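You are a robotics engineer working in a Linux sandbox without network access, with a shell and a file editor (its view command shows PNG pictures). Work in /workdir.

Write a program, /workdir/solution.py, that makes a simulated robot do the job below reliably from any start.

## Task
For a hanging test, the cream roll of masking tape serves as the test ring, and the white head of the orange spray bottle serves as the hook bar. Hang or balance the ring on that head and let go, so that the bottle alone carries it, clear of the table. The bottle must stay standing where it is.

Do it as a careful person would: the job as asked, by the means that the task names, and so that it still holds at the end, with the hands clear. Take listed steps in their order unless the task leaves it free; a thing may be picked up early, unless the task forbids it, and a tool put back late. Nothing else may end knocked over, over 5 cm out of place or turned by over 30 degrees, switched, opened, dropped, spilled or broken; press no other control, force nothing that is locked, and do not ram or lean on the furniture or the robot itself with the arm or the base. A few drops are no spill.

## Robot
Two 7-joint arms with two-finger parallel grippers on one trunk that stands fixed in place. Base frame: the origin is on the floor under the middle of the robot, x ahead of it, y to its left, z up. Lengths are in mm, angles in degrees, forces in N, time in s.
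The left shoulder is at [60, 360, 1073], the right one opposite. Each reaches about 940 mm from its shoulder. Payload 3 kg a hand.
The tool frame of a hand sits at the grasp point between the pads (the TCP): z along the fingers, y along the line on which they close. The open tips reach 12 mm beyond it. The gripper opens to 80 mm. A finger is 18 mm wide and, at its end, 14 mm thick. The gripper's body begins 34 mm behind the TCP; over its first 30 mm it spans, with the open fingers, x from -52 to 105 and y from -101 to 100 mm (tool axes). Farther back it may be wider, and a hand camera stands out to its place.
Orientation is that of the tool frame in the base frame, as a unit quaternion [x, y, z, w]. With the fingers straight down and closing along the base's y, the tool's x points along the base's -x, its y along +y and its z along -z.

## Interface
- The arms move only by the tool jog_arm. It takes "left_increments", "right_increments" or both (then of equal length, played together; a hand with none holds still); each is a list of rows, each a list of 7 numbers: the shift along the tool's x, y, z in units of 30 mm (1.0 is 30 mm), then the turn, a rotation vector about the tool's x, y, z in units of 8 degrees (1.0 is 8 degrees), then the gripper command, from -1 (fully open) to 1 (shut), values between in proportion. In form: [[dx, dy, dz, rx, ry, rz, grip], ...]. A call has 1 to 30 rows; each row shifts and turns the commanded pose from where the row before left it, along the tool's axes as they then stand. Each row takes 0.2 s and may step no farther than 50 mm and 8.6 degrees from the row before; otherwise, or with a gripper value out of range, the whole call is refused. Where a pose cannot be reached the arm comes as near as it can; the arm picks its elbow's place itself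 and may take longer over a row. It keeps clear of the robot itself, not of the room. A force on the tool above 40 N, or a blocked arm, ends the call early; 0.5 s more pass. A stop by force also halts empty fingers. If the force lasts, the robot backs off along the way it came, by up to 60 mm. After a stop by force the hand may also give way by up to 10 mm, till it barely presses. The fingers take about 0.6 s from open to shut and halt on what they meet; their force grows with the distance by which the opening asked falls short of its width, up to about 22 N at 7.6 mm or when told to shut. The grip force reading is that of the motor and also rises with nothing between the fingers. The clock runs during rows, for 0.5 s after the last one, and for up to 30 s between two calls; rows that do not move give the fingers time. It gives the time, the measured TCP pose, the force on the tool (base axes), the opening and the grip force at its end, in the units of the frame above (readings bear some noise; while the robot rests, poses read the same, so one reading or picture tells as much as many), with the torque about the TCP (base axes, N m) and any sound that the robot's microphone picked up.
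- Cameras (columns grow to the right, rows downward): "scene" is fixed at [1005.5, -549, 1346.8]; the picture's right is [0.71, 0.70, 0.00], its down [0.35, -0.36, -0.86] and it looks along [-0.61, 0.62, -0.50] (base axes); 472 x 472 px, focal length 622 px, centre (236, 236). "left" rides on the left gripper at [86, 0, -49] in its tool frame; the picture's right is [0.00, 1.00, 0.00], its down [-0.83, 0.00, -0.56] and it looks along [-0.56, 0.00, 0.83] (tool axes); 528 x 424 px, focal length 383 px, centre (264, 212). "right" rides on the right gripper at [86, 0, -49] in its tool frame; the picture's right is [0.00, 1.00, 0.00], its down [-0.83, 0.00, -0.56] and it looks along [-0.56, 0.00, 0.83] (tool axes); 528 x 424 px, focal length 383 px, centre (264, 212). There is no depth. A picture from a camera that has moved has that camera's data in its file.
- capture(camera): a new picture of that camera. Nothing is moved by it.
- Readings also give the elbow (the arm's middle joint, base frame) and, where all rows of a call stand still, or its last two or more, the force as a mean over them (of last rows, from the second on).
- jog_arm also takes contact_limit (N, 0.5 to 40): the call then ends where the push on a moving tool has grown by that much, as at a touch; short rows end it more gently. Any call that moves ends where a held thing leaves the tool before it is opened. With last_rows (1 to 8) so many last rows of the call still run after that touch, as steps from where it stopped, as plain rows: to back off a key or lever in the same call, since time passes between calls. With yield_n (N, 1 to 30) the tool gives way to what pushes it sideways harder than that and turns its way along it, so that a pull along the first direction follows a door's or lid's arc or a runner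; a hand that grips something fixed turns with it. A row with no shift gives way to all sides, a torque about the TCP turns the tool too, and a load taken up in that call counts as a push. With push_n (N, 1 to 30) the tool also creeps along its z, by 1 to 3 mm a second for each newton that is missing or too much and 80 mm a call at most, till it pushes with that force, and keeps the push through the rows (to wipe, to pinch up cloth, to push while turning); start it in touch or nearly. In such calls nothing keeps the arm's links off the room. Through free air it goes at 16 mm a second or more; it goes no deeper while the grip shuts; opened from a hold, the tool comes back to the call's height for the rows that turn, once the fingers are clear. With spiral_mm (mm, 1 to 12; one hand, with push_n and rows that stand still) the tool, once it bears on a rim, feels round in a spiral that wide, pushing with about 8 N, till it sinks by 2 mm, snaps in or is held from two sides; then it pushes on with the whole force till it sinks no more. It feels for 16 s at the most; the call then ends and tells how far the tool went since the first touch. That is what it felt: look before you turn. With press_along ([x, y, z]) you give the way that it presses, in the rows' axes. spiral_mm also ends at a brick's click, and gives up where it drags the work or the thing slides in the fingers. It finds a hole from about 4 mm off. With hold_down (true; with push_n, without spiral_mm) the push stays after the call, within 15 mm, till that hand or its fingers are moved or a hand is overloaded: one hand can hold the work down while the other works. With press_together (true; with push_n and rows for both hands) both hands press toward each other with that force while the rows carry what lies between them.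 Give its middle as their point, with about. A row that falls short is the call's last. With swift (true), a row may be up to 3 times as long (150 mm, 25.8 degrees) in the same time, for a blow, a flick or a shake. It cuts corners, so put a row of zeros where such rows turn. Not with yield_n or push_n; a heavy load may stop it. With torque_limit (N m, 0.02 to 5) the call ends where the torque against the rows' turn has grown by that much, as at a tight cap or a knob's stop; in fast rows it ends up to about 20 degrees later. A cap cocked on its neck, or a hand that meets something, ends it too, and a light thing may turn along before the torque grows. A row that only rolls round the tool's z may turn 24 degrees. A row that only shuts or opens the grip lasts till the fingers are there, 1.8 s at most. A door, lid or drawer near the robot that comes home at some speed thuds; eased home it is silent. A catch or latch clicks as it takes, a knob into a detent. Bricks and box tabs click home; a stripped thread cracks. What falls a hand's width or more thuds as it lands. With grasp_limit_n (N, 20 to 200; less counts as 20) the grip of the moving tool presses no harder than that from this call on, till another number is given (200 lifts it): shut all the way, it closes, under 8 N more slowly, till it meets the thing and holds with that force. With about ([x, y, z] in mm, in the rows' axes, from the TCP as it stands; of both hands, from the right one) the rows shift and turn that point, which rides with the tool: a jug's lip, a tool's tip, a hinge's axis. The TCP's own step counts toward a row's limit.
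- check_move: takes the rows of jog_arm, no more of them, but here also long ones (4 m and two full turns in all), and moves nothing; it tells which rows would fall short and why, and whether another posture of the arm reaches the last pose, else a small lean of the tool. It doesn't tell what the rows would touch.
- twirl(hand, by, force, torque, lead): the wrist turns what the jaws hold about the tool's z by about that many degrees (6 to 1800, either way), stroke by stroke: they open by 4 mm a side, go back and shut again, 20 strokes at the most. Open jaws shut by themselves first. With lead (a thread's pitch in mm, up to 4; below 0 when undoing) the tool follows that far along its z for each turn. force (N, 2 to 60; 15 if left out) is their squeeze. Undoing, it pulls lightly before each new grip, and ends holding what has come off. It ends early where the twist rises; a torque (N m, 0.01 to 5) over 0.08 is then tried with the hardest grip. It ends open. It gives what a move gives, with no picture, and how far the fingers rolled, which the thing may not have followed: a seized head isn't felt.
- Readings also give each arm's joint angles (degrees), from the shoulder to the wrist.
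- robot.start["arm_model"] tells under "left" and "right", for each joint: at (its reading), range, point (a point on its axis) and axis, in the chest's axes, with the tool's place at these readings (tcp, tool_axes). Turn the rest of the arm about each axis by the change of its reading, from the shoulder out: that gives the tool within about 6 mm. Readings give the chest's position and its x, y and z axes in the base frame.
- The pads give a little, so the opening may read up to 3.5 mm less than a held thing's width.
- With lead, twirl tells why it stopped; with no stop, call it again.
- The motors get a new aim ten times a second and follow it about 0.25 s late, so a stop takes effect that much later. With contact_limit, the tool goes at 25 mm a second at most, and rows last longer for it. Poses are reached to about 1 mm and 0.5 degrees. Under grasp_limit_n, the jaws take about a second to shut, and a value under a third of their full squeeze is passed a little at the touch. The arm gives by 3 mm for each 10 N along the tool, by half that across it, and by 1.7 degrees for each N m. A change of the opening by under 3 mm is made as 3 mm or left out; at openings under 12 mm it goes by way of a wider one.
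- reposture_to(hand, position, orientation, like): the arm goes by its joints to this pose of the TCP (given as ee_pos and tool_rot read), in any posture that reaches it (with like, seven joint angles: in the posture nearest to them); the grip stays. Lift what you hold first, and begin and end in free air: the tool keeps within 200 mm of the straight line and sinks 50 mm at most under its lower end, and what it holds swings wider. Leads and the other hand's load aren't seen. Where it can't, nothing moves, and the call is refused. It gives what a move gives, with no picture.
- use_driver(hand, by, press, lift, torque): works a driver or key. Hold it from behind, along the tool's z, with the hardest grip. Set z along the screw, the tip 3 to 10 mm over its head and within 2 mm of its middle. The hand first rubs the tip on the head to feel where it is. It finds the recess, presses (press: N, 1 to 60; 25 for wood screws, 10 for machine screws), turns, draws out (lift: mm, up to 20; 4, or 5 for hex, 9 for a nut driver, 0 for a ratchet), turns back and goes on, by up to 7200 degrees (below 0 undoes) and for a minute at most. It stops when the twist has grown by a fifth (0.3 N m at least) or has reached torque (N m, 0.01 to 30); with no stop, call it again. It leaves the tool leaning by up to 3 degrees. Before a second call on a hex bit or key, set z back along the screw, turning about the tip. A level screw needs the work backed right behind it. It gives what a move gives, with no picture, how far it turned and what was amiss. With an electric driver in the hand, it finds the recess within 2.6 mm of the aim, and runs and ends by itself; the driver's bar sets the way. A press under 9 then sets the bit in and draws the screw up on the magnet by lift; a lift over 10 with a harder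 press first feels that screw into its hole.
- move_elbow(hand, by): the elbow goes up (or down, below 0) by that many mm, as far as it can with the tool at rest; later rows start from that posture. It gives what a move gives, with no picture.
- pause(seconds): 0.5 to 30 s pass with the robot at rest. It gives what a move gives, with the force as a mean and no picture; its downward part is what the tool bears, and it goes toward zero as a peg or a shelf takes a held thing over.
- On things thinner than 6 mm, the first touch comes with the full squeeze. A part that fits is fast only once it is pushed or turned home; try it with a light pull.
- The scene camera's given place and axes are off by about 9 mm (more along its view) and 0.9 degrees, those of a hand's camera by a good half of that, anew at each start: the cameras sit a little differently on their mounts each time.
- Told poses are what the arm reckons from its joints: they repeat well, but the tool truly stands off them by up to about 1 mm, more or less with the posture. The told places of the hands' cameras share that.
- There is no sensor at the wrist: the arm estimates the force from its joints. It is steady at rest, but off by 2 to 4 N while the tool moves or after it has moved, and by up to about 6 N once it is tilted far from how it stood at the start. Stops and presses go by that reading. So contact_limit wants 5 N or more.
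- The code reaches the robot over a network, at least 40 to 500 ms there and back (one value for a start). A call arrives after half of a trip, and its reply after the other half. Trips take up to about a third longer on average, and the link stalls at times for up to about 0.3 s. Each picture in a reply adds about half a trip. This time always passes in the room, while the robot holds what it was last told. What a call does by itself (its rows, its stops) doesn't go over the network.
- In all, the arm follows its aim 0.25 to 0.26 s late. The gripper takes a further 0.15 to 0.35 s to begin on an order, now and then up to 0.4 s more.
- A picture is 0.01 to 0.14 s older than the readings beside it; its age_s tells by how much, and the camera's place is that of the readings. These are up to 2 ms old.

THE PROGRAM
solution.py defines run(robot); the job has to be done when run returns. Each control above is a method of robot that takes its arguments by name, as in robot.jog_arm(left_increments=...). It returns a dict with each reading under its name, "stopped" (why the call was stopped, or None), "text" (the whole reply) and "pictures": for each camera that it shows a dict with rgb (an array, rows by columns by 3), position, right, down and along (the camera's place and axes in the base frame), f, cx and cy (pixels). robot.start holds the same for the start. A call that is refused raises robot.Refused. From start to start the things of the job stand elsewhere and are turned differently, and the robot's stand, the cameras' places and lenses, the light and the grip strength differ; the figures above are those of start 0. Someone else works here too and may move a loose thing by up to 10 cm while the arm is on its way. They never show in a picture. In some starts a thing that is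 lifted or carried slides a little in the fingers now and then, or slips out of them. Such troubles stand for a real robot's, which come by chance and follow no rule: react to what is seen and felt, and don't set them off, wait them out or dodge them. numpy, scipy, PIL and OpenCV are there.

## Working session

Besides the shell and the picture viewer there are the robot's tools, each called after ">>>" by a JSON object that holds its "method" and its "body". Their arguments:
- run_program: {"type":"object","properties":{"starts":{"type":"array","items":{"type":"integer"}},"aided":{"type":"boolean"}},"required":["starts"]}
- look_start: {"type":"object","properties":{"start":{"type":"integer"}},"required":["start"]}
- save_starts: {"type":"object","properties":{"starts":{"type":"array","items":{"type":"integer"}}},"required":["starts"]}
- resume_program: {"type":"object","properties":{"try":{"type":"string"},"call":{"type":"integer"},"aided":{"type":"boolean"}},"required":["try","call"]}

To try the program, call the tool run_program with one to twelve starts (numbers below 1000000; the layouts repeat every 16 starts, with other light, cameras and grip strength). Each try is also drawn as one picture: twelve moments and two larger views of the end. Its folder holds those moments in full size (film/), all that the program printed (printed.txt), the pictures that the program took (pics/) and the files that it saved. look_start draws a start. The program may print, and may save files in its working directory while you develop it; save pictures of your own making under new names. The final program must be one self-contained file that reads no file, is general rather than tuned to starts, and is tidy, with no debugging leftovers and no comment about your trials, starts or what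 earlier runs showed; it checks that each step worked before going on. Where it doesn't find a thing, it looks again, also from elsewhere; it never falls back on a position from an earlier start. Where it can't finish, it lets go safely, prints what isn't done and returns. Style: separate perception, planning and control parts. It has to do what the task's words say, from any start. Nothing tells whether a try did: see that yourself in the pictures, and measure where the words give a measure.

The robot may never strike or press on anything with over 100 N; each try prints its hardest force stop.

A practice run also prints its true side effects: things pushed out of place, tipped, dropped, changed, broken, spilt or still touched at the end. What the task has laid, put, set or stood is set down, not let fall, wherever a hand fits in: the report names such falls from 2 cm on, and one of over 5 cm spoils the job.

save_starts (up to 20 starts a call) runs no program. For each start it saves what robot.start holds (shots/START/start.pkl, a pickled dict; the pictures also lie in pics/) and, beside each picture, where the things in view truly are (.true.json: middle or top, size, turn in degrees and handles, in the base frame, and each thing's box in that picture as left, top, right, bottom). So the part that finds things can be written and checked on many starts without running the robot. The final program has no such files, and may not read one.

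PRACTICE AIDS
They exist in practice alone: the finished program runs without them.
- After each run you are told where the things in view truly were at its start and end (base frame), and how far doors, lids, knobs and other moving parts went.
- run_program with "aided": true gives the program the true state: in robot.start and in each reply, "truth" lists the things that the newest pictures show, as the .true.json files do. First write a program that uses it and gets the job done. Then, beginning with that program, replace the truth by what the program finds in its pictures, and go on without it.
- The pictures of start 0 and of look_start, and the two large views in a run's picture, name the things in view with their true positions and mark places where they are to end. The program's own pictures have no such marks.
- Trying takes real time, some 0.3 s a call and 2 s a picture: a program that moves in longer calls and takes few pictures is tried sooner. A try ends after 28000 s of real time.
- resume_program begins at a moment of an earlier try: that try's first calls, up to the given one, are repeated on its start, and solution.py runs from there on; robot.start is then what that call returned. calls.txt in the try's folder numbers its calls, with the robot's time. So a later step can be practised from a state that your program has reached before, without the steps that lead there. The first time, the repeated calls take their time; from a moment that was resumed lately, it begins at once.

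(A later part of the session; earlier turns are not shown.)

View /workdir/dev/a.png

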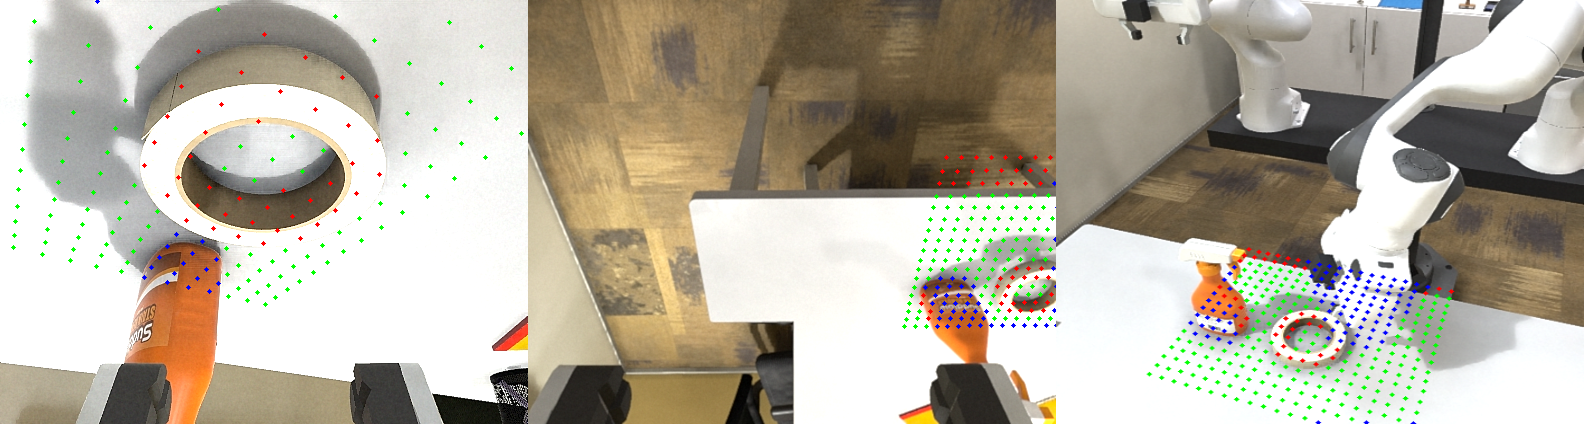

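```bash
cd /workdir && ls . src dev runs && wc -l src/* && cat src/00_head* src/10_perception*
```

```text
.:
dev
pics
runs
shots
solution.py
src
start0

dev:
a.png
aided.py
b.png
build.sh
c.png
d.png
explore1.py
explore2.py
explore3.py
explore4.py
explore5.py
feat.py
lib.py
logsheet.py
logtail.py
mont.py
pl.py
rect.py
refine.py
sheet.py
sliptest.py
t1.py
t2.py
t3.py
t4.py
t5.py
t6.py
t7.py
t8.py
t9.py
tplan.py
tplan2.py

runs:
002_start0
003_start0
004_start0
005_start0
006_start0
007_start0
008_start1
008_start2
008_start3
008_start5
009_start10
009_start11
009_start12
009_start13
009_start14
009_start15
009_start17
009_start4
009_start6
009_start7
009_start8
009_start9
010_start13
010_start15
011_start32
011_start33
011_start34
011_start35

src:
00_head.py
10_perception.py
20_plan.py
30_control.py
   95 src/00_head.py
  375 src/10_perception.py
  367 src/20_plan.py
  368 src/30_control.py
 1205 total
"""Balance the roll of masking tape on the head of the spray bottle.

One hand takes the roll by its wall and lays it level across the head, so that
it bridges from the back of the head to the nozzle. The camera of the other
hand sees roll and bottle in one picture and guides the last millimetres.

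Lengths are in mm, angles in degrees, poses in the robot's base frame.
"""
import itertools
from contextlib import suppress
from dataclasses import dataclass, field, replace
from functools import cached_property

import cv2
import numpy as np
from scipy.spatial import ConvexHull
from scipy.spatial.distance import cdist
from scipy.spatial.transform import Rotation

HANDS = ("left", "right")
UP = np.array([0.0, 0.0, 1.0])

# The roll. Its frame sits in its middle, with z along its axis.
RING_OUTER, RING_INNER, RING_HEIGHT = 56.0, 38.0, 25.0
RING_WALL = RING_OUTER - RING_INNER

# The bottle. Its frame sits under its neck on the table, with x toward the nozzle.
BOTTLE_HEIGHT = 226.0
SEAT = np.array([15.5, 0.0, 221.5 + RING_HEIGHT / 2])  # middle of the balanced roll


# ---------------------------------------------------------------- geometry

def unit(vector):
    return np.asarray(vector, float) / np.linalg.norm(vector, axis=-1, keepdims=True)


def heading(angle):
    """Level unit vector at this angle from the x axis."""
    return np.array([np.cos(np.radians(angle)), np.sin(np.radians(angle)), 0.0])


def azimuth(vector):
    return float(np.degrees(np.arctan2(vector[1], vector[0])))


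def angle_between(a, b):
    return float(np.degrees(np.arccos(np.clip(unit(a) @ unit(b), -1.0, 1.0))))


def turn(vector):
    """Rotation matrix of a rotation vector in degrees."""
    return Rotation.from_rotvec(vector, degrees=True).as_matrix()


def turn_onto(a, b):
    """The smallest rotation that takes direction a to direction b."""
    return Rotation.align_vectors([b], [a])[0].as_matrix()


@dataclass(frozen=True, eq=False)
class Pose:
    position: np.ndarray
    axes: np.ndarray = field(default_factory=lambda: np.eye(3))

    def __matmul__(self, other):
        return Pose(self.place(other.position), self.axes @ other.axes)

    def place(self, points):
        """Points given in this frame, in the base frame."""
        return np.asarray(points) @ self.axes.T + self.position

    def local(self, points):
        """Points given in the base frame, in this frame."""
        return (np.asarray(points) - self.position) @ self.axes

    def inverse(self):
        return Pose(self.local(np.zeros(3)), self.axes.T)

    def shifted(self, by):
        return Pose(self.position + by, self.axes)

    def turn_to(self, other):
        """Rotation vector in degrees, in this frame's axes, that leads to the other's axes."""
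        return Rotation.from_matrix(self.axes.T @ other.axes).as_rotvec(degrees=True)

    @property
    def yaw(self):
        return azimuth(self.axes[:, 0])

    @property
    def tilt(self):
        return angle_between(self.axes[:, 2], UP)


# ---------------------------------------------------------------- perception

# A picture is read as three tones: brightness, yellowness and redness. These
# weights turn the change of the tones across an edge into about 1 or more.
OUT_OF_ORANGE = np.array([0.0, 0.0, -5.0])
OUT_OF_CREAM = np.array([0.0, -11.0, 0.0])
INTO_SHADE = np.array([-7.0, 0.0, 0.0])


class Solid:
    """A convex body round the given points."""

    def __init__(self, points):
        hull = ConvexHull(points)
        self.corners = hull.points[hull.vertices]
        self.faces = np.unique(hull.equations.round(5), axis=0)

    def entry(self, eye, points):
        """Where the rays from `eye` to the points enter, as shares of their length; infinite for a miss."""
        closing = (points - eye) @ self.faces[:, :3].T
        shares = -(self.faces[:, :3] @ eye + self.faces[:, 3]) / np.where(closing == 0.0, 1e-9, closing)
        enter = np.where(closing < 0.0, shares, 0.0).max(axis=1)
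        leave = np.where(closing >= 0.0, shares, np.inf).min(axis=1)
        return np.where(enter < leave, enter, np.inf)

    def silhouette(self, view, pose):
        """Points on the outline, about 3 px apart, and the way that it runs there: clockwise."""
        pixels = view.project(pose.place(self.corners))
        order = cv2.convexHull(pixels.astype(np.float32), returnPoints=False)[:, 0]
        order = np.r_[order, order[0]]
        reached = np.r_[0.0, np.cumsum(np.linalg.norm(np.diff(pixels[order], axis=0), axis=1))]
        stops = np.linspace(0.0, reached[-1], int(np.clip(reached[-1] / 3.0, 8, 200)), endpoint=False)
        pieces = np.searchsorted(reached, stops, side="right") - 1
        ways = np.diff(self.corners[order], axis=0)[pieces]
        shares = (stops - reached[pieces]) / np.diff(reached)[pieces]
        return self.corners[order[pieces]] + shares[:, None] * ways, unit(ways)


def box(xs, ys, zs):
    return Solid(list(itertools.product(xs, ys, zs)))


def prism(profile, half_width):
    """A solid of constant width with this (x, z) profile."""
    return Solid([(x, y, z) for x, z in profile for y in (-half_width, half_width)])


def loft(*sections):
    """An upright solid through ovals (z, half length, half width); longer ones are squarer."""
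    spokes = np.array([heading(angle) for angle in range(0, 360, 8)])
    return Solid(np.vstack([np.sign(spokes) * np.abs(spokes) ** (b / a) ** 0.5 * [a, b, 0.0] + z * UP
                            for z, a, b in sections]))


RING_HULL = loft((-RING_HEIGHT / 2, RING_OUTER, RING_OUTER), (RING_HEIGHT / 2, RING_OUTER, RING_OUTER))
PALE, AMBER, ORANGE = range(3)  # in the order of their redness
BOTTLE_PARTS = (
    (ORANGE, loft((0, 35, 20.5), (8, 40.4, 25.5), (75, 40.4, 25.5),
                  (88, 38.2, 24), (107, 28.5, 20), (135, 15, 14.7))),                      # body
    (ORANGE, loft((130, 13, 13), (166, 13, 13))),                                         # neck
    (AMBER, loft((164.5, 16, 16), (182, 16, 16))),                                        # cap
    (AMBER, loft((180, 10.6, 10.6), (198, 10.6, 10.6))),                                  # stem
    (AMBER, box((42, 57), (-7.6, 7.6), (208, 222.8))),                                    # nozzle
    (AMBER, prism([(30.6, 204), (39.3, 204), (46.2, 175), (39.4, 175)], 6.8)),            # trigger
    (AMBER, prism([(39.4, 176), (46.2, 176), (43, 157.7), (38.7, 157.7)], 6.8)),          # its tip
    (PALE, prism([(43, 225), (43, 204), (5, 194.7), (-16, 192.5), (-24, 222)], 12.0)),    # head
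    (PALE, prism([(-16, 192.5), (-36, 181), (-40, 186), (-32, 216), (-24, 222)], 12.0)),  # its tail
)
SEAM = np.linspace([-18.0, 0.0, 223.7], [40.0, 0.0, 226.9], 24)  # dark line along the top of the head


def hand_screens(tool, gap, with_palm=True):
    """The (solid, pose) pairs with which a hand blocks a camera's view."""
    solids = [box((-11, 11), (side * (gap / 2 - 2), side * (gap / 2 + 26)), (-34, 14)) for side in (-1, 1)]
    if with_palm:
        solids += [box((-34, 34), (-103, 103), (-200, -34)), box((62, 107), (-22, 22), (-70, -20))]
    return [(solid, tool) for solid in solids]


class View:
    """One picture with its camera, and the screens that are known to stand in the way."""

    def __init__(self, picture, screens=()):
        axes = np.column_stack([picture["right"], picture["down"], picture["along"]])
        self.camera = Pose(np.array(picture["position"], float), Rotation.from_matrix(axes).as_matrix())
        self.focal, self.centre = picture["f"], np.array([picture["cx"], picture["cy"]]) - 0.5
        self.size = np.array(picture["rgb"].shape[1::-1])
        red, green, blue = np.log(cv2.GaussianBlur(picture["rgb"].astype(np.float32), (0, 0), 0.7) + 8.0).transpose(2, 0, 1)
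        self.tones = np.dstack([(red + green + blue) / 3, (red + green) / 2 - blue, red - green])
        self.screens = list(screens)

    @cached_property
    def grey(self):
        """The tones of the table: of the brighter half of the picture it is the least coloured part."""
        bright = self.tones[self.tones[..., 0] > np.median(self.tones[..., 0])]
        return np.median(bright[bright[:, 1] < np.percentile(bright[:, 1], 30)], axis=0)

    def project(self, points):
        local = self.camera.local(points)
        return self.centre + self.focal * local[..., :2] / np.maximum(local[..., 2:], 1.0)

    def ray(self, pixels):
        """Directions through these pixels, scaled to a depth of 1."""
        flat = (np.asarray(pixels) - self.centre) / self.focal
        return flat @ self.camera.axes[:, :2].T + self.camera.axes[:, 2]

    def apart(self, point, other):
        """How many pixels apart two points show."""
        return np.linalg.norm(self.project(point) - self.project(other))

    def shows(self, points, screens=()):
        """Which points lie in the picture with nothing known in front of them."""
        pixels = self.project(points)
        seen = np.all((pixels > 2) & (pixels < self.size - 3), axis=1)
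        for solid, pose in [*self.screens, *screens]:
            seen &= solid.entry(pose.local(self.camera.position), pose.local(points)) > 1.0
        return seen

    def sample(self, pixels):
        """The tones at an array of pixels."""
        flat = pixels.reshape(len(pixels), -1, 2).astype(np.float32)
        tones = cv2.remap(self.tones, flat, None, cv2.INTER_LINEAR, borderMode=cv2.BORDER_REPLICATE)
        return tones.reshape(*pixels.shape[:-1], 3)

    def steps(self, pixels, normals, weights, width):
        """How strongly each edge shows at each of its trial pixels (edges x trials x 2)."""
        across = width * normals[:, None]
        return np.einsum("ntc,nc->nt", self.sample(pixels + across) - self.sample(pixels - across), weights)


def ring_edges(view, pose):
    """The roll's edges as (points, ways, tone weights) in its frame; an edge is crossed to its left."""
    eye = pose.local(view.camera.position)
    top = np.sign(eye[2]) * RING_HEIGHT / 2 * UP
    spokes = np.array([heading(angle) for angle in range(0, 360, 4)])
    clockwise = np.cross(spokes, unit(top))

    def through_hole(points, level):
        crossing = eye + (points - eye) * (level[2] - eye[2]) / (points[:, 2:] - eye[2])
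        return np.linalg.norm(crossing[:, :2], axis=1) < RING_INNER - 2.0

    upper, lower = RING_INNER * spokes + top, RING_INNER * spokes - top
    near, far = spokes @ eye > RING_OUTER + 20.0, spokes @ eye < RING_INNER - 20.0
    return [(*RING_HULL.silhouette(view, pose), OUT_OF_CREAM),
            ((RING_OUTER * spokes + top)[near], clockwise[near], INTO_SHADE),
            (upper[far], -clockwise[far], INTO_SHADE / 2),
            (upper[through_hole(upper, -top)], -clockwise[through_hole(upper, -top)], OUT_OF_CREAM),
            (lower[through_hole(lower, top)], -clockwise[through_hole(lower, top)], OUT_OF_CREAM / 2)]


def bottle_edges(view, pose):
    """The bottle's edges: where its colours meet each other or the room, and both sides of the head's seam."""
    eye = pose.local(view.camera.position)
    colours = np.array([colour for colour, _ in BOTTLE_PARTS])
    outlines = [part.silhouette(view, pose) for _, part in BOTTLE_PARTS]
    points, ways = (np.vstack(items) for items in zip(*outlines))
    owners = np.repeat(np.arange(len(outlines)), [len(outline[0]) for outline in outlines])
    entries = np.array([part.entry(eye, points) for _, part in BOTTLE_PARTS])
    entries[owners, np.arange(len(owners))] = np.inf
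    behind = np.where(np.isfinite(entries.min(axis=0)), colours[entries.argmin(axis=0)], PALE)
    contrast = np.sign(colours[owners] - behind) * (entries.min(axis=0) > 0.999)
    edges = [(points[contrast == sign], ways[contrast == sign], sign * OUT_OF_ORANGE) for sign in (-1, 1)]
    half_width = np.linalg.norm(eye - SEAM[0]) / view.focal
    if half_width < 1.2 and eye[2] > SEAM[0, 2] + 50.0:
        for side in (-1, 1):
            ways = np.tile(side * unit(SEAM[-1] - SEAM[0]), (len(SEAM), 1))
            edges.append((SEAM - [0.0, side * half_width, 0.0], ways, INTO_SHADE))
    return edges


@dataclass(frozen=True, eq=False)
class Fit:
    """A thing's pose as one picture shows it."""
    pose: Pose
    view: View
    found: np.ndarray  # points of its edges (own frame) that the picture bears out
    missed: int        # how many others should have shown

    @property
    def support(self):
        return len(self.found) / max(1, len(self.found) + self.missed)

    @property
    def distance(self):
        return np.linalg.norm(self.pose.position - self.view.camera.position)


def visible_edges(view, edges_of, pose, screens):
    """Points (own frame), pixels, normals in the picture and tone weights of the edges in sight."""
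    edges = edges_of(view, pose)
    points, ways = (np.vstack([edge[item] for edge in edges]) for item in (0, 1))
    weights = np.vstack([np.tile(edge[2], (len(edge[0]), 1)) for edge in edges])
    seen = view.shows(pose.place(points), screens)
    pixels = view.project(pose.place(points[seen]))
    ahead = view.project(pose.place(points[seen] + 0.1 * ways[seen])) - pixels
    return points[seen], pixels, unit(ahead[:, ::-1] * [1, -1] + 1e-9), weights[seen]


def fit_edges(view, edges_of, guess, spread, reach, screens=()):
    """Fit a thing's edges to the picture, starting up to `reach` mm across the view from `guess`.

    `spread` is how far the guess may be off: along x, y, z and in turns about them.
    """
    def moved(change):
        return Pose(guess.position + change[:3], turn(change[3:]) @ guess.axes)

    points, pixels, normals, weights = visible_edges(view, edges_of, guess, screens)
    if len(points) < 20:
        return Fit(guess, view, points[:0], len(points))
    scale = view.camera.local(guess.place(points.mean(axis=0)))[2] / view.focal
    ticks = np.arange(-np.ceil(reach / scale / 2), np.ceil(reach / scale / 2) + 1) * 2.0
    shifts = np.array(list(itertools.product(ticks, ticks)))
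    votes = np.clip(view.steps(pixels[:, None] + shifts, normals, weights, 2.5), -0.3, 1.0).sum(axis=0)
    change = np.r_[view.camera.axes[:, :2] @ shifts[np.argmax(votes)] * scale, np.zeros(3)]

    prior = np.diag(np.asarray(spread, float) ** -2)
    for window in (6.0, 5.0, 4.0, 3.0, 2.5, 2.5):
        points, pixels, normals, weights = visible_edges(view, edges_of, moved(change), screens)
        if len(points) < 20:
            return Fit(guess, view, points[:0], len(points))
        offsets, strengths = locate_steps(view, pixels, normals, weights, window)
        slopes = np.column_stack([np.sum((view.project(moved(change + nudge).place(points)) - pixels) * normals, axis=1)
                                  for nudge in 0.01 * np.eye(6)]) / 0.01
        step = np.zeros(6)
        for tolerance in window * np.array([0.6, 0.4, 0.3, 0.3]):
            trust = np.clip(strengths, 0.0, 1.0) ** 2 / (1.0 + ((offsets - slopes @ step) / tolerance) ** 2) ** 2
            step = np.linalg.solve(slopes.T @ (trust[:, None] * slopes) + prior, slopes.T @ (trust * offsets) - prior @ change)
        change = change + step
    found = (strengths > 0.5) & (np.abs(offsets - slopes @ step) < 1.3)
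    return Fit(moved(change), view, points[found], int(np.sum(~found)))


def locate_steps(view, pixels, normals, weights, window):
    """For each edge pixel, how far along its normal the picture's step lies, and how strong it is."""
    offsets = np.arange(-window, window + 0.01, 0.25)
    trials = pixels[:, None] + offsets[:, None] * normals[:, None]
    along = normals[:, None, ::-1] * [1, -1]
    steps = np.mean([view.steps(trials + side * along, normals, weights, 1.25) for side in (-1, 0, 1)], axis=0)
    peaks = np.zeros_like(steps)
    peaks[:, 1:-1] = steps[:, 1:-1] * (steps[:, 1:-1] >= np.maximum(steps[:, :-2], steps[:, 2:]))
    best = np.argmax(np.minimum(peaks, 1.0) + 0.1 * peaks - 0.3 * np.abs(offsets) / window, axis=1)
    return offsets[best], peaks[np.arange(len(best)), best]


def orange_patches(view):
    """The picture's orange mask, and (centre, area) of its largest patches."""
    _, yellowness, redness = np.moveaxis(view.tones - view.grey, 2, 0)
    orange = ((redness > 0.3) & (yellowness > 0.7 * redness)).astype(np.uint8)
    count, labels, stats, centres = cv2.connectedComponentsWithStats(cv2.morphologyEx(orange, cv2.MORPH_CLOSE, np.ones((7, 7))))
    areas, vivid = stats[:, cv2.CC_STAT_AREA], np.bincount(labels[(redness > 0.5) & (orange > 0)], minlength=count)
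    largest = [index for index in np.argsort(-vivid)[:2] if index and vivid[index] > max(250, vivid.max() / 3)]
    return labels > 0, [(centres[index], areas[index]) for index in largest]


def orange_stamp(view, pose):
    """The bottle's orange parts drawn at half size, and the pixel where the drawing begins."""
    parts = sorted(BOTTLE_PARTS, key=lambda part: -np.linalg.norm(pose.place(part[1].corners.mean(axis=0)) - view.camera.position))
    outlines = [view.project(pose.place(part.corners)) / 2 for _, part in parts]
    low, high = np.floor(np.vstack(outlines).min(axis=0)), np.ceil(np.vstack(outlines).max(axis=0))
    stamp = np.zeros(np.minimum(high - low + 1, view.size).astype(int)[::-1], np.float32)
    for (colour, _), outline in zip(parts, outlines):
        cv2.fillConvexPoly(stamp, cv2.convexHull((16 * (outline - low)).astype(np.int32)), float(colour != PALE), shift=4)
    return stamp, low


def bottle_guesses(view):
    """For each heading, the upright pose that covers a patch of orange best; the better ones first."""
    mask, patches = orange_patches(view)
    gains = np.where(mask, 1.0, -0.5).astype(np.float32)[::2, ::2]
    guesses = []
    for (centre, area), yaw in itertools.product(patches, range(0, 360, 15)):
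        matches = []
        for depth in view.focal * np.sqrt(6500.0 / area) * np.geomspace(0.45, 1.3, 18):
            pose = Pose(view.camera.position + depth * view.ray(centre) - 80.0 * UP, turn(yaw * UP))
            stamp, corner = orange_stamp(view, pose)
            slack = max(stamp.shape) // 4
            cutout = cv2.warpAffine(gains, np.c_[np.eye(2), slack - corner], (stamp.shape[1] + 2 * slack, stamp.shape[0] + 2 * slack))
            _, score, _, place = cv2.minMaxLoc(cv2.matchTemplate(cutout, stamp, cv2.TM_CCORR))
            matches.append((score, pose.shifted(depth * (view.ray(centre + 2.0 * (np.array(place) - slack)) - view.ray(centre)))))
        guesses.append(max(matches, key=lambda match: match[0]))
    return [pose for _, pose in sorted(guesses, key=lambda guess: -guess[0])]


def find_bottle(view):
    """The best fit of a standing bottle in the picture, or None."""
    fits = [fit_edges(view, bottle_edges, guess, (60, 60, 60, 0.6, 0.6, 20), 8.0) for guess in bottle_guesses(view)[:8]]
    return max((fit for fit in fits if fit.support > 0.6 and len(fit.found) > 30),
               key=lambda fit: len(fit.found) - fit.missed, default=None)


def shows_head(fit):
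    """Whether a fit of the bottle rests on its head too, which tells its two ends apart."""
    return np.sum((fit.found[:, 0] > 28.0) & (fit.found[:, 2] > 150.0)) >= 8


def bottle_screens(bottle):
    return [(part, bottle) for _, part in BOTTLE_PARTS]


def is_ring(fit):
    return fit.support > 0.55 and len(fit.found) > 50


def is_cream(view, pixels):
    brightness, yellowness, _ = np.moveaxis(view.sample(pixels) - view.grey, -1, 0)
    return (yellowness > 0.08) & (yellowness < 0.42) & (brightness > -0.9)


def cream_share(view, ring):
    """How much of what should show of the roll at this pose is cream; for views too close for a fit."""
    points = ring.place([radius * heading(angle) + height * UP for angle in range(0, 360, 4)
                         for radius, height in ((RING_OUTER - 8.0, RING_HEIGHT / 2), (RING_OUTER - 8.0, 0.0))])
    points = points[view.shows(points)]
    return is_cream(view, view.project(points)).mean() if len(points) else 0.0


def track_ring(view, guess, spread=(12, 12, 12, 6, 6, 1)):
    """A fit of the roll close to where it is expected, or None."""
    fit = fit_edges(view, ring_edges, guess, spread, 30.0)
    return fit if is_ring(fit) and np.linalg.norm(fit.pose.position - guess.position) < 40.0 else None


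def find_ring(view, bottle):
    """The best fit of the roll lying flat on the table that the bottle stands on, or None."""
    cell = 4.0
    ticks = np.arange(-900.0, 900.0, cell)
    plane = bottle.position + np.dstack([*np.meshgrid(ticks, ticks), np.full((len(ticks),) * 2, RING_HEIGHT)])
    pixels = view.project(plane)
    cream = is_cream(view, pixels) & np.all((pixels > 0) & (pixels < view.size), axis=2)
    radius = cell * np.hypot(*np.mgrid[-21:22, -21:22])
    face, hole, around = (radius > 41) & (radius < 55), radius < 32, (radius > 64) & (radius < 84)
    scores = cv2.filter2D(cream.astype(np.float32), -1, face / face.sum() - 0.5 * hole / hole.sum() - around / around.sum())
    peaks = (scores > 0.2) & (scores == cv2.dilate(scores, np.ones((15, 15))))
    fits = [fit_edges(view, ring_edges, Pose(top - RING_HEIGHT / 2 * UP), (30, 30, 8, 1.5, 1.5, 1), 12.0, bottle_screens(bottle))
            for top in plane[peaks][np.argsort(-scores[peaks])[:4]]]
    return max(filter(is_ring, fits), key=lambda fit: len(fit.found), default=None)


def is_bare_table(views, spot, ring, bottle):
    """Whether the pictures show free table all round `spot`; the roll itself may lie there."""
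    points = np.array([spot + radius * heading(angle) - RING_HEIGHT / 2 * UP
                       for radius in (25.0, 50.0, 80.0) for angle in range(0, 360, 15)])
    bare = np.linalg.norm((points - ring)[:, :2], axis=1) < RING_OUTER + 35.0
    for view in views:
        brightness, yellowness, _ = (view.sample(view.project(points)) - view.grey).T
        bare |= view.shows(points, bottle_screens(bottle)) & (np.abs(yellowness) < 0.12) & (brightness > -0.75)
    return bare.mean() > 0.97


def track_bottle(view, guess):
    """A close fit of the bottle: near where it is expected, else anywhere in the picture; or None."""
    fit = fit_edges(view, bottle_edges, guess, (20, 20, 8, 0.6, 0.6, 6), 35.0)
    fit = fit_edges(view, bottle_edges, fit.pose, (20, 20, 8, 0.3, 0.3, 6), 2.0)
    if fit.support < 0.7 or not shows_head(fit):
        fit = find_bottle(view)
    return fit if fit and shows_head(fit) else None


def bottle_is_still(view, bottle, ring):
    """Whether the part of the bottle that the roll leaves in sight stands where `bottle` has it."""
    fit = fit_edges(view, bottle_edges, bottle, (5, 5, 0.3, 0.1, 0.1, 0.3), 6.0, [(RING_HULL, ring)])
    return fit.support > 0.45 and np.linalg.norm(fit.pose.position - bottle.position) < 2.5


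def upright(pose):
    return Pose(pose.position, turn(pose.yaw * UP))


def seat_offset(fit, bottle, height):
    """The roll's middle, from its seat and in the bottle's axes, when it is known to be `height` above it.

    One picture tells directions far better than distances, so the roll is put at that height on its ray.
    """
    eye, middle = bottle.local([fit.view.camera.position, fit.pose.position]) - SEAT
    return eye + (middle - eye) * (height - eye[2]) / (middle[2] - eye[2])
```

```bash
cd /workdir && cat src/20_plan*
```

```text
# ---------------------------------------------------------------- planning

GRASP_RADIUS = (RING_OUTER + RING_INNER) / 2
GRASP_HEIGHT = 7.0  # of the TCP over the roll's middle: the tips stay above its underside
GRASP_LEANS = (0, -10, 10, -20, 20)  # about the closing line; above 0 the camera rises
PULL_LEANS = (0, -15, 15, 25, 35, 42)
PULL_HEIGHT = 15.0  # of the TCP over the roll's middle, with the tips halfway down the hole
EASY_CARRY = 2.5    # a dearer carry is worth drawing the roll nearer first
STANDOFF = 115.0    # from here the grasping hand's camera sees all of the roll
HOVER = 25.0        # over the seat, before the roll is lined up

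CAMERA = Pose(np.array([86.0, 0.0, -49.0]),
              np.column_stack([[0.0, 1.0, 0.0], unit([-0.827, 0.0, -0.562]), unit([-0.562, 0.0, 0.827])]))


def box_points(xs, ys, zs, spacing=26.0):
    """Points spread over the faces of a box."""
    ticks = [np.linspace(low, high, int(np.ceil((high - low) / spacing)) + 1) for low, high in (xs, ys, zs)]
    points = np.array(list(itertools.product(*ticks)))
    return points[np.any((points == points.min(0)) | (points == points.max(0)), axis=1)]


PALM = np.vstack([box_points((-32, 32), (-101, 101), (-100, -34)),
                  box_points((-52, 105), (-26, 26), (-85, -34)),
                  box_points((-45, 45), (-45, 45), (-200, -100), 45.0)])


def finger_points(gap):
    half = gap / 2 + 14.0
    return box_points((-9, 9), (-half, half), (-34, 12))


def ring_points():
    rim = np.array([RING_OUTER * heading(angle) for angle in range(0, 360, 20)])
    return np.vstack([rim + side * RING_HEIGHT / 2 * UP for side in (-1, 1)])


def room_clearance(points, bottle):
    """The least distance from these points to the table, and to a hull round the bottle."""
    x, y, z = np.moveaxis(bottle.local(points), -1, 0)
    beside = np.hypot(x - np.clip(x, -17.0, np.interp(z, [110.0, 150.0], [17.0, 33.0])), y) - 27.0
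    above = z - BOTTLE_HEIGHT
    outside = np.hypot(np.maximum(beside, 0.0), np.maximum(above, 0.0))
    return z.min(), (outside + np.minimum(np.maximum(beside, above), 0.0)).min()


class Kinematics:
    """Forward and inverse kinematics of one arm, for many postures at once."""

    LIMIT_MARGIN = 4.0
    LEAST_ELBOW = 34.0  # the arm is stretched at about 27
    REST = np.array([10.0, 20.0, 0.0, 100.0, 0.0, 60.0, 0.0])

    def __init__(self, start, hand):
        model = start["arm_model"][hand]
        chest = Pose(np.array(start["chest position"]), np.array(start["chest axes"]).T)
        self.at = np.array(model["at"])
        self.points = chest.place(model["point"])
        self.axes = unit(np.array(model["axis"]) @ chest.axes.T)
        tool_axes = Rotation.from_matrix(np.array(model["tool_axes"]).T).as_matrix()
        self.tool = chest @ Pose(np.array(model["tcp"]), tool_axes)
        self.low, self.high = (np.array(model["range"]) + [self.LIMIT_MARGIN, -self.LIMIT_MARGIN]).T
        self.low[3] = max(self.low[3], self.LEAST_ELBOW)
        self.shoulder = self.points[0]

    def forward(self, joints):
        """For rows of joint angles: TCP positions, tool axes, and each joint's point and axis."""
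        spin, shift = np.tile(np.eye(3), (len(joints), 1, 1)), np.zeros((len(joints), 3))
        points, axes = [], []
        for angle, point, axis in zip((joints - self.at).T, self.points, self.axes):
            points.append(spin @ point + shift)
            axes.append(spin @ axis)
            spin = spin @ turn(angle[:, None] * axis)
            shift = points[-1] - spin @ point
        return spin @ self.tool.position + shift, spin @ self.tool.axes, np.stack(points, 1), np.stack(axes, 1)

    def solve(self, poses):
        """Elbow-up joint angles for each pose, and which poses are well within reach."""
        positions, frames = np.array([p.position for p in poses]), np.array([p.axes for p in poses])
        joints = np.tile(self.REST, (len(poses), 1))
        lever = 200.0
        for step in range(45):
            position, frame, points, axes = self.forward(joints)
            twist = Rotation.from_matrix(frames @ frame.transpose(0, 2, 1)).as_rotvec()
            if step == 0:
                joints[:, 6] += np.degrees(np.sum(twist * axes[:, 6], axis=1))
                continue
            error = np.hstack([positions - position, lever * twist])
            jacobian = np.dstack([np.cross(axes, position[:, None] - points), lever * axes])
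            pull = np.radians(self.REST - joints) * [0, 0, 0.3, 0, 0.1, 0, 0] * (step < 30)
            wanted = error - np.einsum("nji,nj->ni", jacobian, pull)
            damped = jacobian.transpose(0, 2, 1) @ jacobian + 200.0 * np.eye(6)
            change = np.degrees(pull + (jacobian @ np.linalg.solve(damped, wanted[..., None]))[..., 0])
            joints += change / np.maximum(1.0, np.abs(change).max(axis=1, keepdims=True) / 15.0)
            joints[:, :6] = np.clip(joints[:, :6], self.low[:6], self.high[:6])
        middle = (self.low[6] + self.high[6]) / 2
        joints[:, 6] = (joints[:, 6] - middle + 180.0) % 360.0 - 180.0 + middle
        reached = np.linalg.norm(error, axis=1) < 0.5
        return joints, reached & (joints[:, 6] > self.low[6]) & (joints[:, 6] < self.high[6])

    def effort(self, poses):
        """Cost of reaching each pose: it grows near the joints' limits and is infinite beyond them."""
        joints, reached = self.solve(poses)
        room = np.minimum(joints - self.low, self.high - joints)
        near_limit = np.sum(2.0 * np.maximum(0.0, 1.0 - room / 30.0) ** 2, axis=1)
        unusual = np.sum(((joints - self.REST) / 150.0) ** 2 * [1, 0, 2, 0, 2, 1, 0.4], axis=1)
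        return np.where(reached, near_limit + unusual, np.inf)

    def outline(self, joints):
        """Spheres (centres, radii) that cover the arm and its hand in one posture."""
        position, frame, points, _ = (item[0] for item in self.forward(np.array([joints], float)))
        links = [np.linspace(points[a], points[b], 5) for a, b in ((1, 3), (3, 5))]
        links.append(Pose(position, frame).place([[0, 0, -240], [0, 0, -170]]))
        hand = Pose(position, frame).place(np.vstack([PALM, finger_points(80.0)]))
        links = np.vstack(links)
        return np.vstack([links, hand]), np.r_[np.full(len(links), 65.0), np.full(len(hand), 5.0)]


def arm_clearance(one, other):
    """Distance between two sets of spheres."""
    return np.min(cdist(one[0], other[0]) - one[1][:, None] - other[1])


def leaning_pose(position, closing, lean):
    """Fingers down, closing along the azimuth `closing`, then leant about that line."""
    upright = np.column_stack([np.cross(heading(closing), -UP), heading(closing), -UP])
    return Pose(position, upright @ turn([0.0, lean, 0.0]))


@dataclass(frozen=True)
class Grasp:
    """A hold on the roll's wall, with one finger inside and one outside."""
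    flipped: bool  # whether the tool's y points to the roll's middle
    lean: float

    def tool_pose(self, middle, side):
        """The tool's pose for a level roll at `middle`, held at the azimuth `side` of its wall."""
        position = middle + GRASP_RADIUS * heading(side) + GRASP_HEIGHT * UP
        return leaning_pose(position, side + 180.0 * self.flipped, self.lean)


def best_sides(kinematics, middle, sides, rise, side_cost):
    """For each grasp, (cost, side) of its best side that is in reach at `middle` and `rise` above it."""
    grasps = [Grasp(flipped, lean) for flipped in (False, True) for lean in GRASP_LEANS]
    options = [(grasp, side, grasp.tool_pose(middle, side)) for grasp in grasps for side in sides]
    poses = [pose for _, _, pose in options]
    effort = kinematics.effort(poses + [pose.shifted(rise * UP) for pose in poses]).reshape(2, -1).mean(axis=0)
    best = {}
    for (grasp, side, pose), cost in zip(options, effort):
        if np.isfinite(cost):
            best[grasp] = min((cost + side_cost(pose, side), side), best.get(grasp, (np.inf, side)))
    return best


def standoff(pose):
    """The pose drawn back along its fingers."""
    return pose.shifted(-STANDOFF * pose.axes[:, 2])


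def descent_cost(pose, bottle):
    """Cost of the hand's nearness to the bottle as it comes down to `pose`."""
    hand = pose.place(np.vstack([PALM, finger_points(50.0)]))
    room = room_clearance(np.linspace(hand, hand + standoff(pose).position - pose.position, 3), bottle)[1]
    return np.inf if room < 18.0 else max(0.0, 1.0 - room / 60.0)


def seat_sides(kinematics, bottle):
    """Grasps for the roll on its seat; the fingers belong beside the head, not over it."""
    def cost(_pose, side):
        return ((abs(side - bottle.yaw) - 90.0) / 40.0) ** 2

    sides = [bottle.yaw + flank + swing for flank in (-90, 90) for swing in range(-40, 41, 10)]
    return best_sides(kinematics, bottle.place(SEAT), sides, HOVER + 15.0, cost)


@dataclass(frozen=True)
class Carry:
    """How one hand takes the roll from the table to the seat."""
    cost: float
    hand: str
    grasp: Grasp
    pick_side: float
    seat_side: float


def cheapest(plans):
    return min((plan for plan in plans if np.isfinite(plan.cost)), key=lambda plan: plan.cost, default=None)


def plan_carry(arms, seats, middle, bottle):
    """The cheapest grasp that one hand can use both at `middle` and on the seat, or None."""
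    carries = []
    for hand, kinematics in arms.items():
        picks = best_sides(kinematics, middle, range(0, 360, 15), STANDOFF,
                           lambda pose, _side: descent_cost(pose, bottle))
        for grasp in picks.keys() & seats[hand].keys():
            (pick_cost, pick_side), (seat_cost, seat_side) = picks[grasp], seats[hand][grasp]
            cost = pick_cost + seat_cost + (grasp.lean / 15.0) ** 2
            carries.append(Carry(cost, hand, grasp, pick_side, seat_side))
    return cheapest(carries)


@dataclass(frozen=True, eq=False)
class Pull:
    """Shut fingers go into the roll's hole at `start` and draw it over the table by `shift`."""
    cost: float
    hand: str
    start: Pose
    shift: np.ndarray


def plan_pull(arms, middle, spot, bottle):
    """The cheapest way to draw the roll from `middle` to `spot`, or None."""
    rooms = [room_clearance(place + ring_points(), bottle)[1] for place in np.linspace(middle, spot, 12)]
    if min(rooms[1:]) < min(rooms[0], 25.0):
        return None
    end = spot + PULL_HEIGHT * UP + (RING_INNER - 16.0) * unit(spot - middle)
    pulls = []
    for hand, kinematics in arms.items():
        options = []
        for facing, lean, inset in itertools.product(range(0, 360, 20), PULL_LEANS, (8.0, 19.0)):
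            position = middle + PULL_HEIGHT * UP + inset * unit((kinematics.shoulder - middle) * [1, 1, 0])
            options.append(Pull(inset / 20.0 + (lean / 40.0) ** 2, hand, leaning_pose(position, facing, lean), end - position))
        efforts = kinematics.effort([pull.start for pull in options] + [pull.start.shifted(pull.shift) for pull in options])
        for pull, effort in zip(options, efforts.reshape(2, -1).max(axis=0)):
            if np.isfinite(effort):
                nearness = max(descent_cost(pull.start.shifted(share * pull.shift), bottle) for share in np.linspace(0, 1, 4))
                pulls.append(replace(pull, cost=pull.cost + effort + nearness))
    return cheapest(pulls)


def plan_fetch(arms, middle, bottle, is_free):
    """A Carry where one hand can do it at ease, else a Pull to a free spot from which one can, else None."""
    seats = {hand: seat_sides(kinematics, bottle) for hand, kinematics in arms.items()}
    best = plan_carry(arms, seats, middle, bottle)
    least = best.cost if best else np.inf
    if least < EASY_CARRY:
        return best
    inward = azimuth(np.mean([kinematics.shoulder for kinematics in arms.values()], axis=0) - middle)
    for swings, distance in itertools.product(((0, 35, -35, 75, -75), (115, -115, 180)), (70.0, 120.0, 180.0, 260.0)):
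        for spot in filter(is_free, (middle + distance * heading(inward + swing) for swing in swings)):
            carry = plan_carry(arms, seats, spot, bottle)
            cost = carry.cost + 1.0 + distance / 200.0 if carry else np.inf
            pull = plan_pull(arms, middle, spot, bottle) if cost < least else None
            if pull:
                best, least = pull, cost
        if least < EASY_CARRY + 1.0 + distance / 200.0:
            break
    return best


def camera_pose(target, side, pitch, distance, roll):
    """The tool's pose that has its camera look at `target` from the azimuth `side`, `pitch` above level."""
    along = -(heading(side) * np.cos(np.radians(pitch)) + UP * np.sin(np.radians(pitch)))
    right = heading(side - 90.0)
    axes = np.column_stack([right, np.cross(along, right), along]) @ turn([0.0, 0.0, roll])
    return Pose(target - distance * along, axes) @ CAMERA.inverse()


def plan_view(kinematics, target, choices, bottle, obstacles):
    """The cheapest clear camera pose. Choices are (cost, side, pitch, distance); None if none fits."""
    hand = np.vstack([PALM, finger_points(80.0)])
    choices = [(cost, camera_pose(target, *view, roll)) for cost, *view in choices for roll in range(-90, 91, 30)]
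    costs = np.array([cost for cost, _ in choices]) + kinematics.effort([pose for _, pose in choices])
    for index in np.argsort(costs)[:np.isfinite(costs).sum()]:
        pose = choices[index][1]
        if min(room_clearance(pose.place(hand), bottle)) > 60.0:
            outline = kinematics.outline(kinematics.solve([pose])[0][0])
            if all(arm_clearance(outline, other) > 45.0 for other in obstacles):
                return pose
    return None


def seat_views(bottle):
    """Views of the seat; those along the head show best how the roll lies across it."""
    return [((swing / 18.0) ** 2 + ((pitch - 47.0) / 12.0) ** 2 + (distance - 270.0) / 80.0 + (end != 0) * 0.5,
             bottle.yaw + end + swing, pitch, distance)
            for end in (0, 180) for swing in (0, -10, 10, -20, 20, -32, 32, -45, 45, -65, 65, -90, 90)
            for pitch in (41.0, 47.0) for distance in (270.0, 320.0, 380.0)]


def overhead_views(kinematics, target):
    """Views down on a place on the table, from the arm's own side."""
    side = azimuth(kinematics.shoulder - target)
    return [((swing / 45.0) ** 2 + ((pitch - 60.0) / 20.0) ** 2 + abs(distance - 400.0) / 150.0,
             side + swing, pitch, distance)
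            for swing in (0, -30, 30) for pitch in (35.0, 45.0, 60.0) for distance in (330.0, 400.0, 480.0, 600.0)]


def rest_pose(kinematics):
    """Drawn back in front of the shoulder, fingers down."""
    return Pose(kinematics.shoulder + [400.0, 0.0, 90.0], np.diag([-1.0, 1.0, -1.0]))


def sweep_poses(kinematics):
    """Poses high over the table from which the camera pans across it."""
    rest, inward = rest_pose(kinematics), -np.sign(kinematics.shoulder[1])
    return [Pose(rest.position + [ahead, 0.0, 0.0], turn(inward * swing * UP) @ rest.axes)
            for ahead, swing in ((0.0, 0.0), (0.0, 40.0), (-80.0, 70.0), (0.0, -35.0), (150.0, 20.0))]


def straight_path(start, goal, step):
    """Poses on the straight line from `start` (left out) to `goal`."""
    twist = start.turn_to(goal)
    count = int(max(1, np.ceil(np.linalg.norm(goal.position - start.position) / step),
                    np.ceil(np.linalg.norm(twist) / 7.0)))
    return [Pose(start.position + share * (goal.position - start.position), start.axes @ turn(share * twist))
            for share in np.linspace(0.0, 1.0, count + 1)[1:]]


def plan_path(kinematics, joints, start, goal, body, bottle, obstacles):
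    """Poses that lead to `goal` with the points `body` (tool frame) clear of the room; None if none do.

    The way goes by the joints, so that it stays in reach: straight, or over raised copies of its ends.
    """
    def lifted(pose, height):
        inward = unit((kinematics.shoulder - pose.position) * [1, 1, 0])
        raised = pose.shifted(max(0.0, height - pose.place(body)[:, 2].min()) * UP)
        solutions, reached = kinematics.solve([raised.shifted(inward * back) for back in (0, 20, 50, 100)])
        return [solutions[np.argmax(reached)]] if reached.any() else []

    def sweep(postures):
        pieces = []
        for first, second in zip(postures, postures[1:]):
            position, frame, _, _ = kinematics.forward(np.linspace(first, second, 13))
            spin = Rotation.from_matrix(frame[:-1].transpose(0, 2, 1) @ frame[1:]).magnitude()
            count = 12 * max(np.linalg.norm(np.diff(position, axis=0), axis=1).max() / 30.0,
                             np.degrees(spin.max()) / 7.0)
            pieces.append(np.linspace(first, second, int(count) + 2)[1:])
        return np.vstack(pieces)

    def clearances(pose):
        return np.array(room_clearance(pose.place(body), bottle))

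    last = kinematics.solve([goal])[0][0]
    needed = np.minimum([30.0, 30.0], np.minimum(clearances(start), clearances(goal)) - 4.0)
    top = bottle.position[2] + BOTTLE_HEIGHT
    rest = [kinematics.solve([rest_pose(kinematics)])[0][0]]
    routes = [[]]
    for height in (top + 45.0, top + 110.0):
        early, late = lifted(start, height), lifted(goal, height)
        routes += [late, early, early + late]
    routes.append(early + rest + late)
    for route in routes:
        postures = sweep([np.array(joints)] + route + [last])
        poses = [Pose(*pair) for pair in zip(*kinematics.forward(postures)[:2])]
        if (all(np.all(clearances(pose) >= needed) for pose in poses)
                and all(arm_clearance(kinematics.outline(posture), other) > 20.0
                        for posture in postures for other in obstacles)):
            return poses[:-1] + [goal]
    return None




def hand_body(opening, load=None):
    """Points of a hand, and of the roll that it holds, in the tool frame."""
    return np.vstack([PALM, finger_points(opening)] + ([load.place(ring_points())] if load else []))


def can_carry_past(kinematics, stops, load, bottle, obstacle):
    """Whether an arm finds its way through `stops` (rest, standoff, grasp, hover) with `obstacle` in place."""
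    postures = kinematics.solve(stops)[0]
    legs = ((0, hand_body(80.0)), (2, hand_body(0.0, load)))
    return (all(arm_clearance(kinematics.outline(posture), obstacle) > 45.0 for posture in postures)
            and all(plan_path(kinematics, postures[leg], stops[leg], stops[leg + 1], body, bottle, [obstacle])
                    for leg, body in legs))
```

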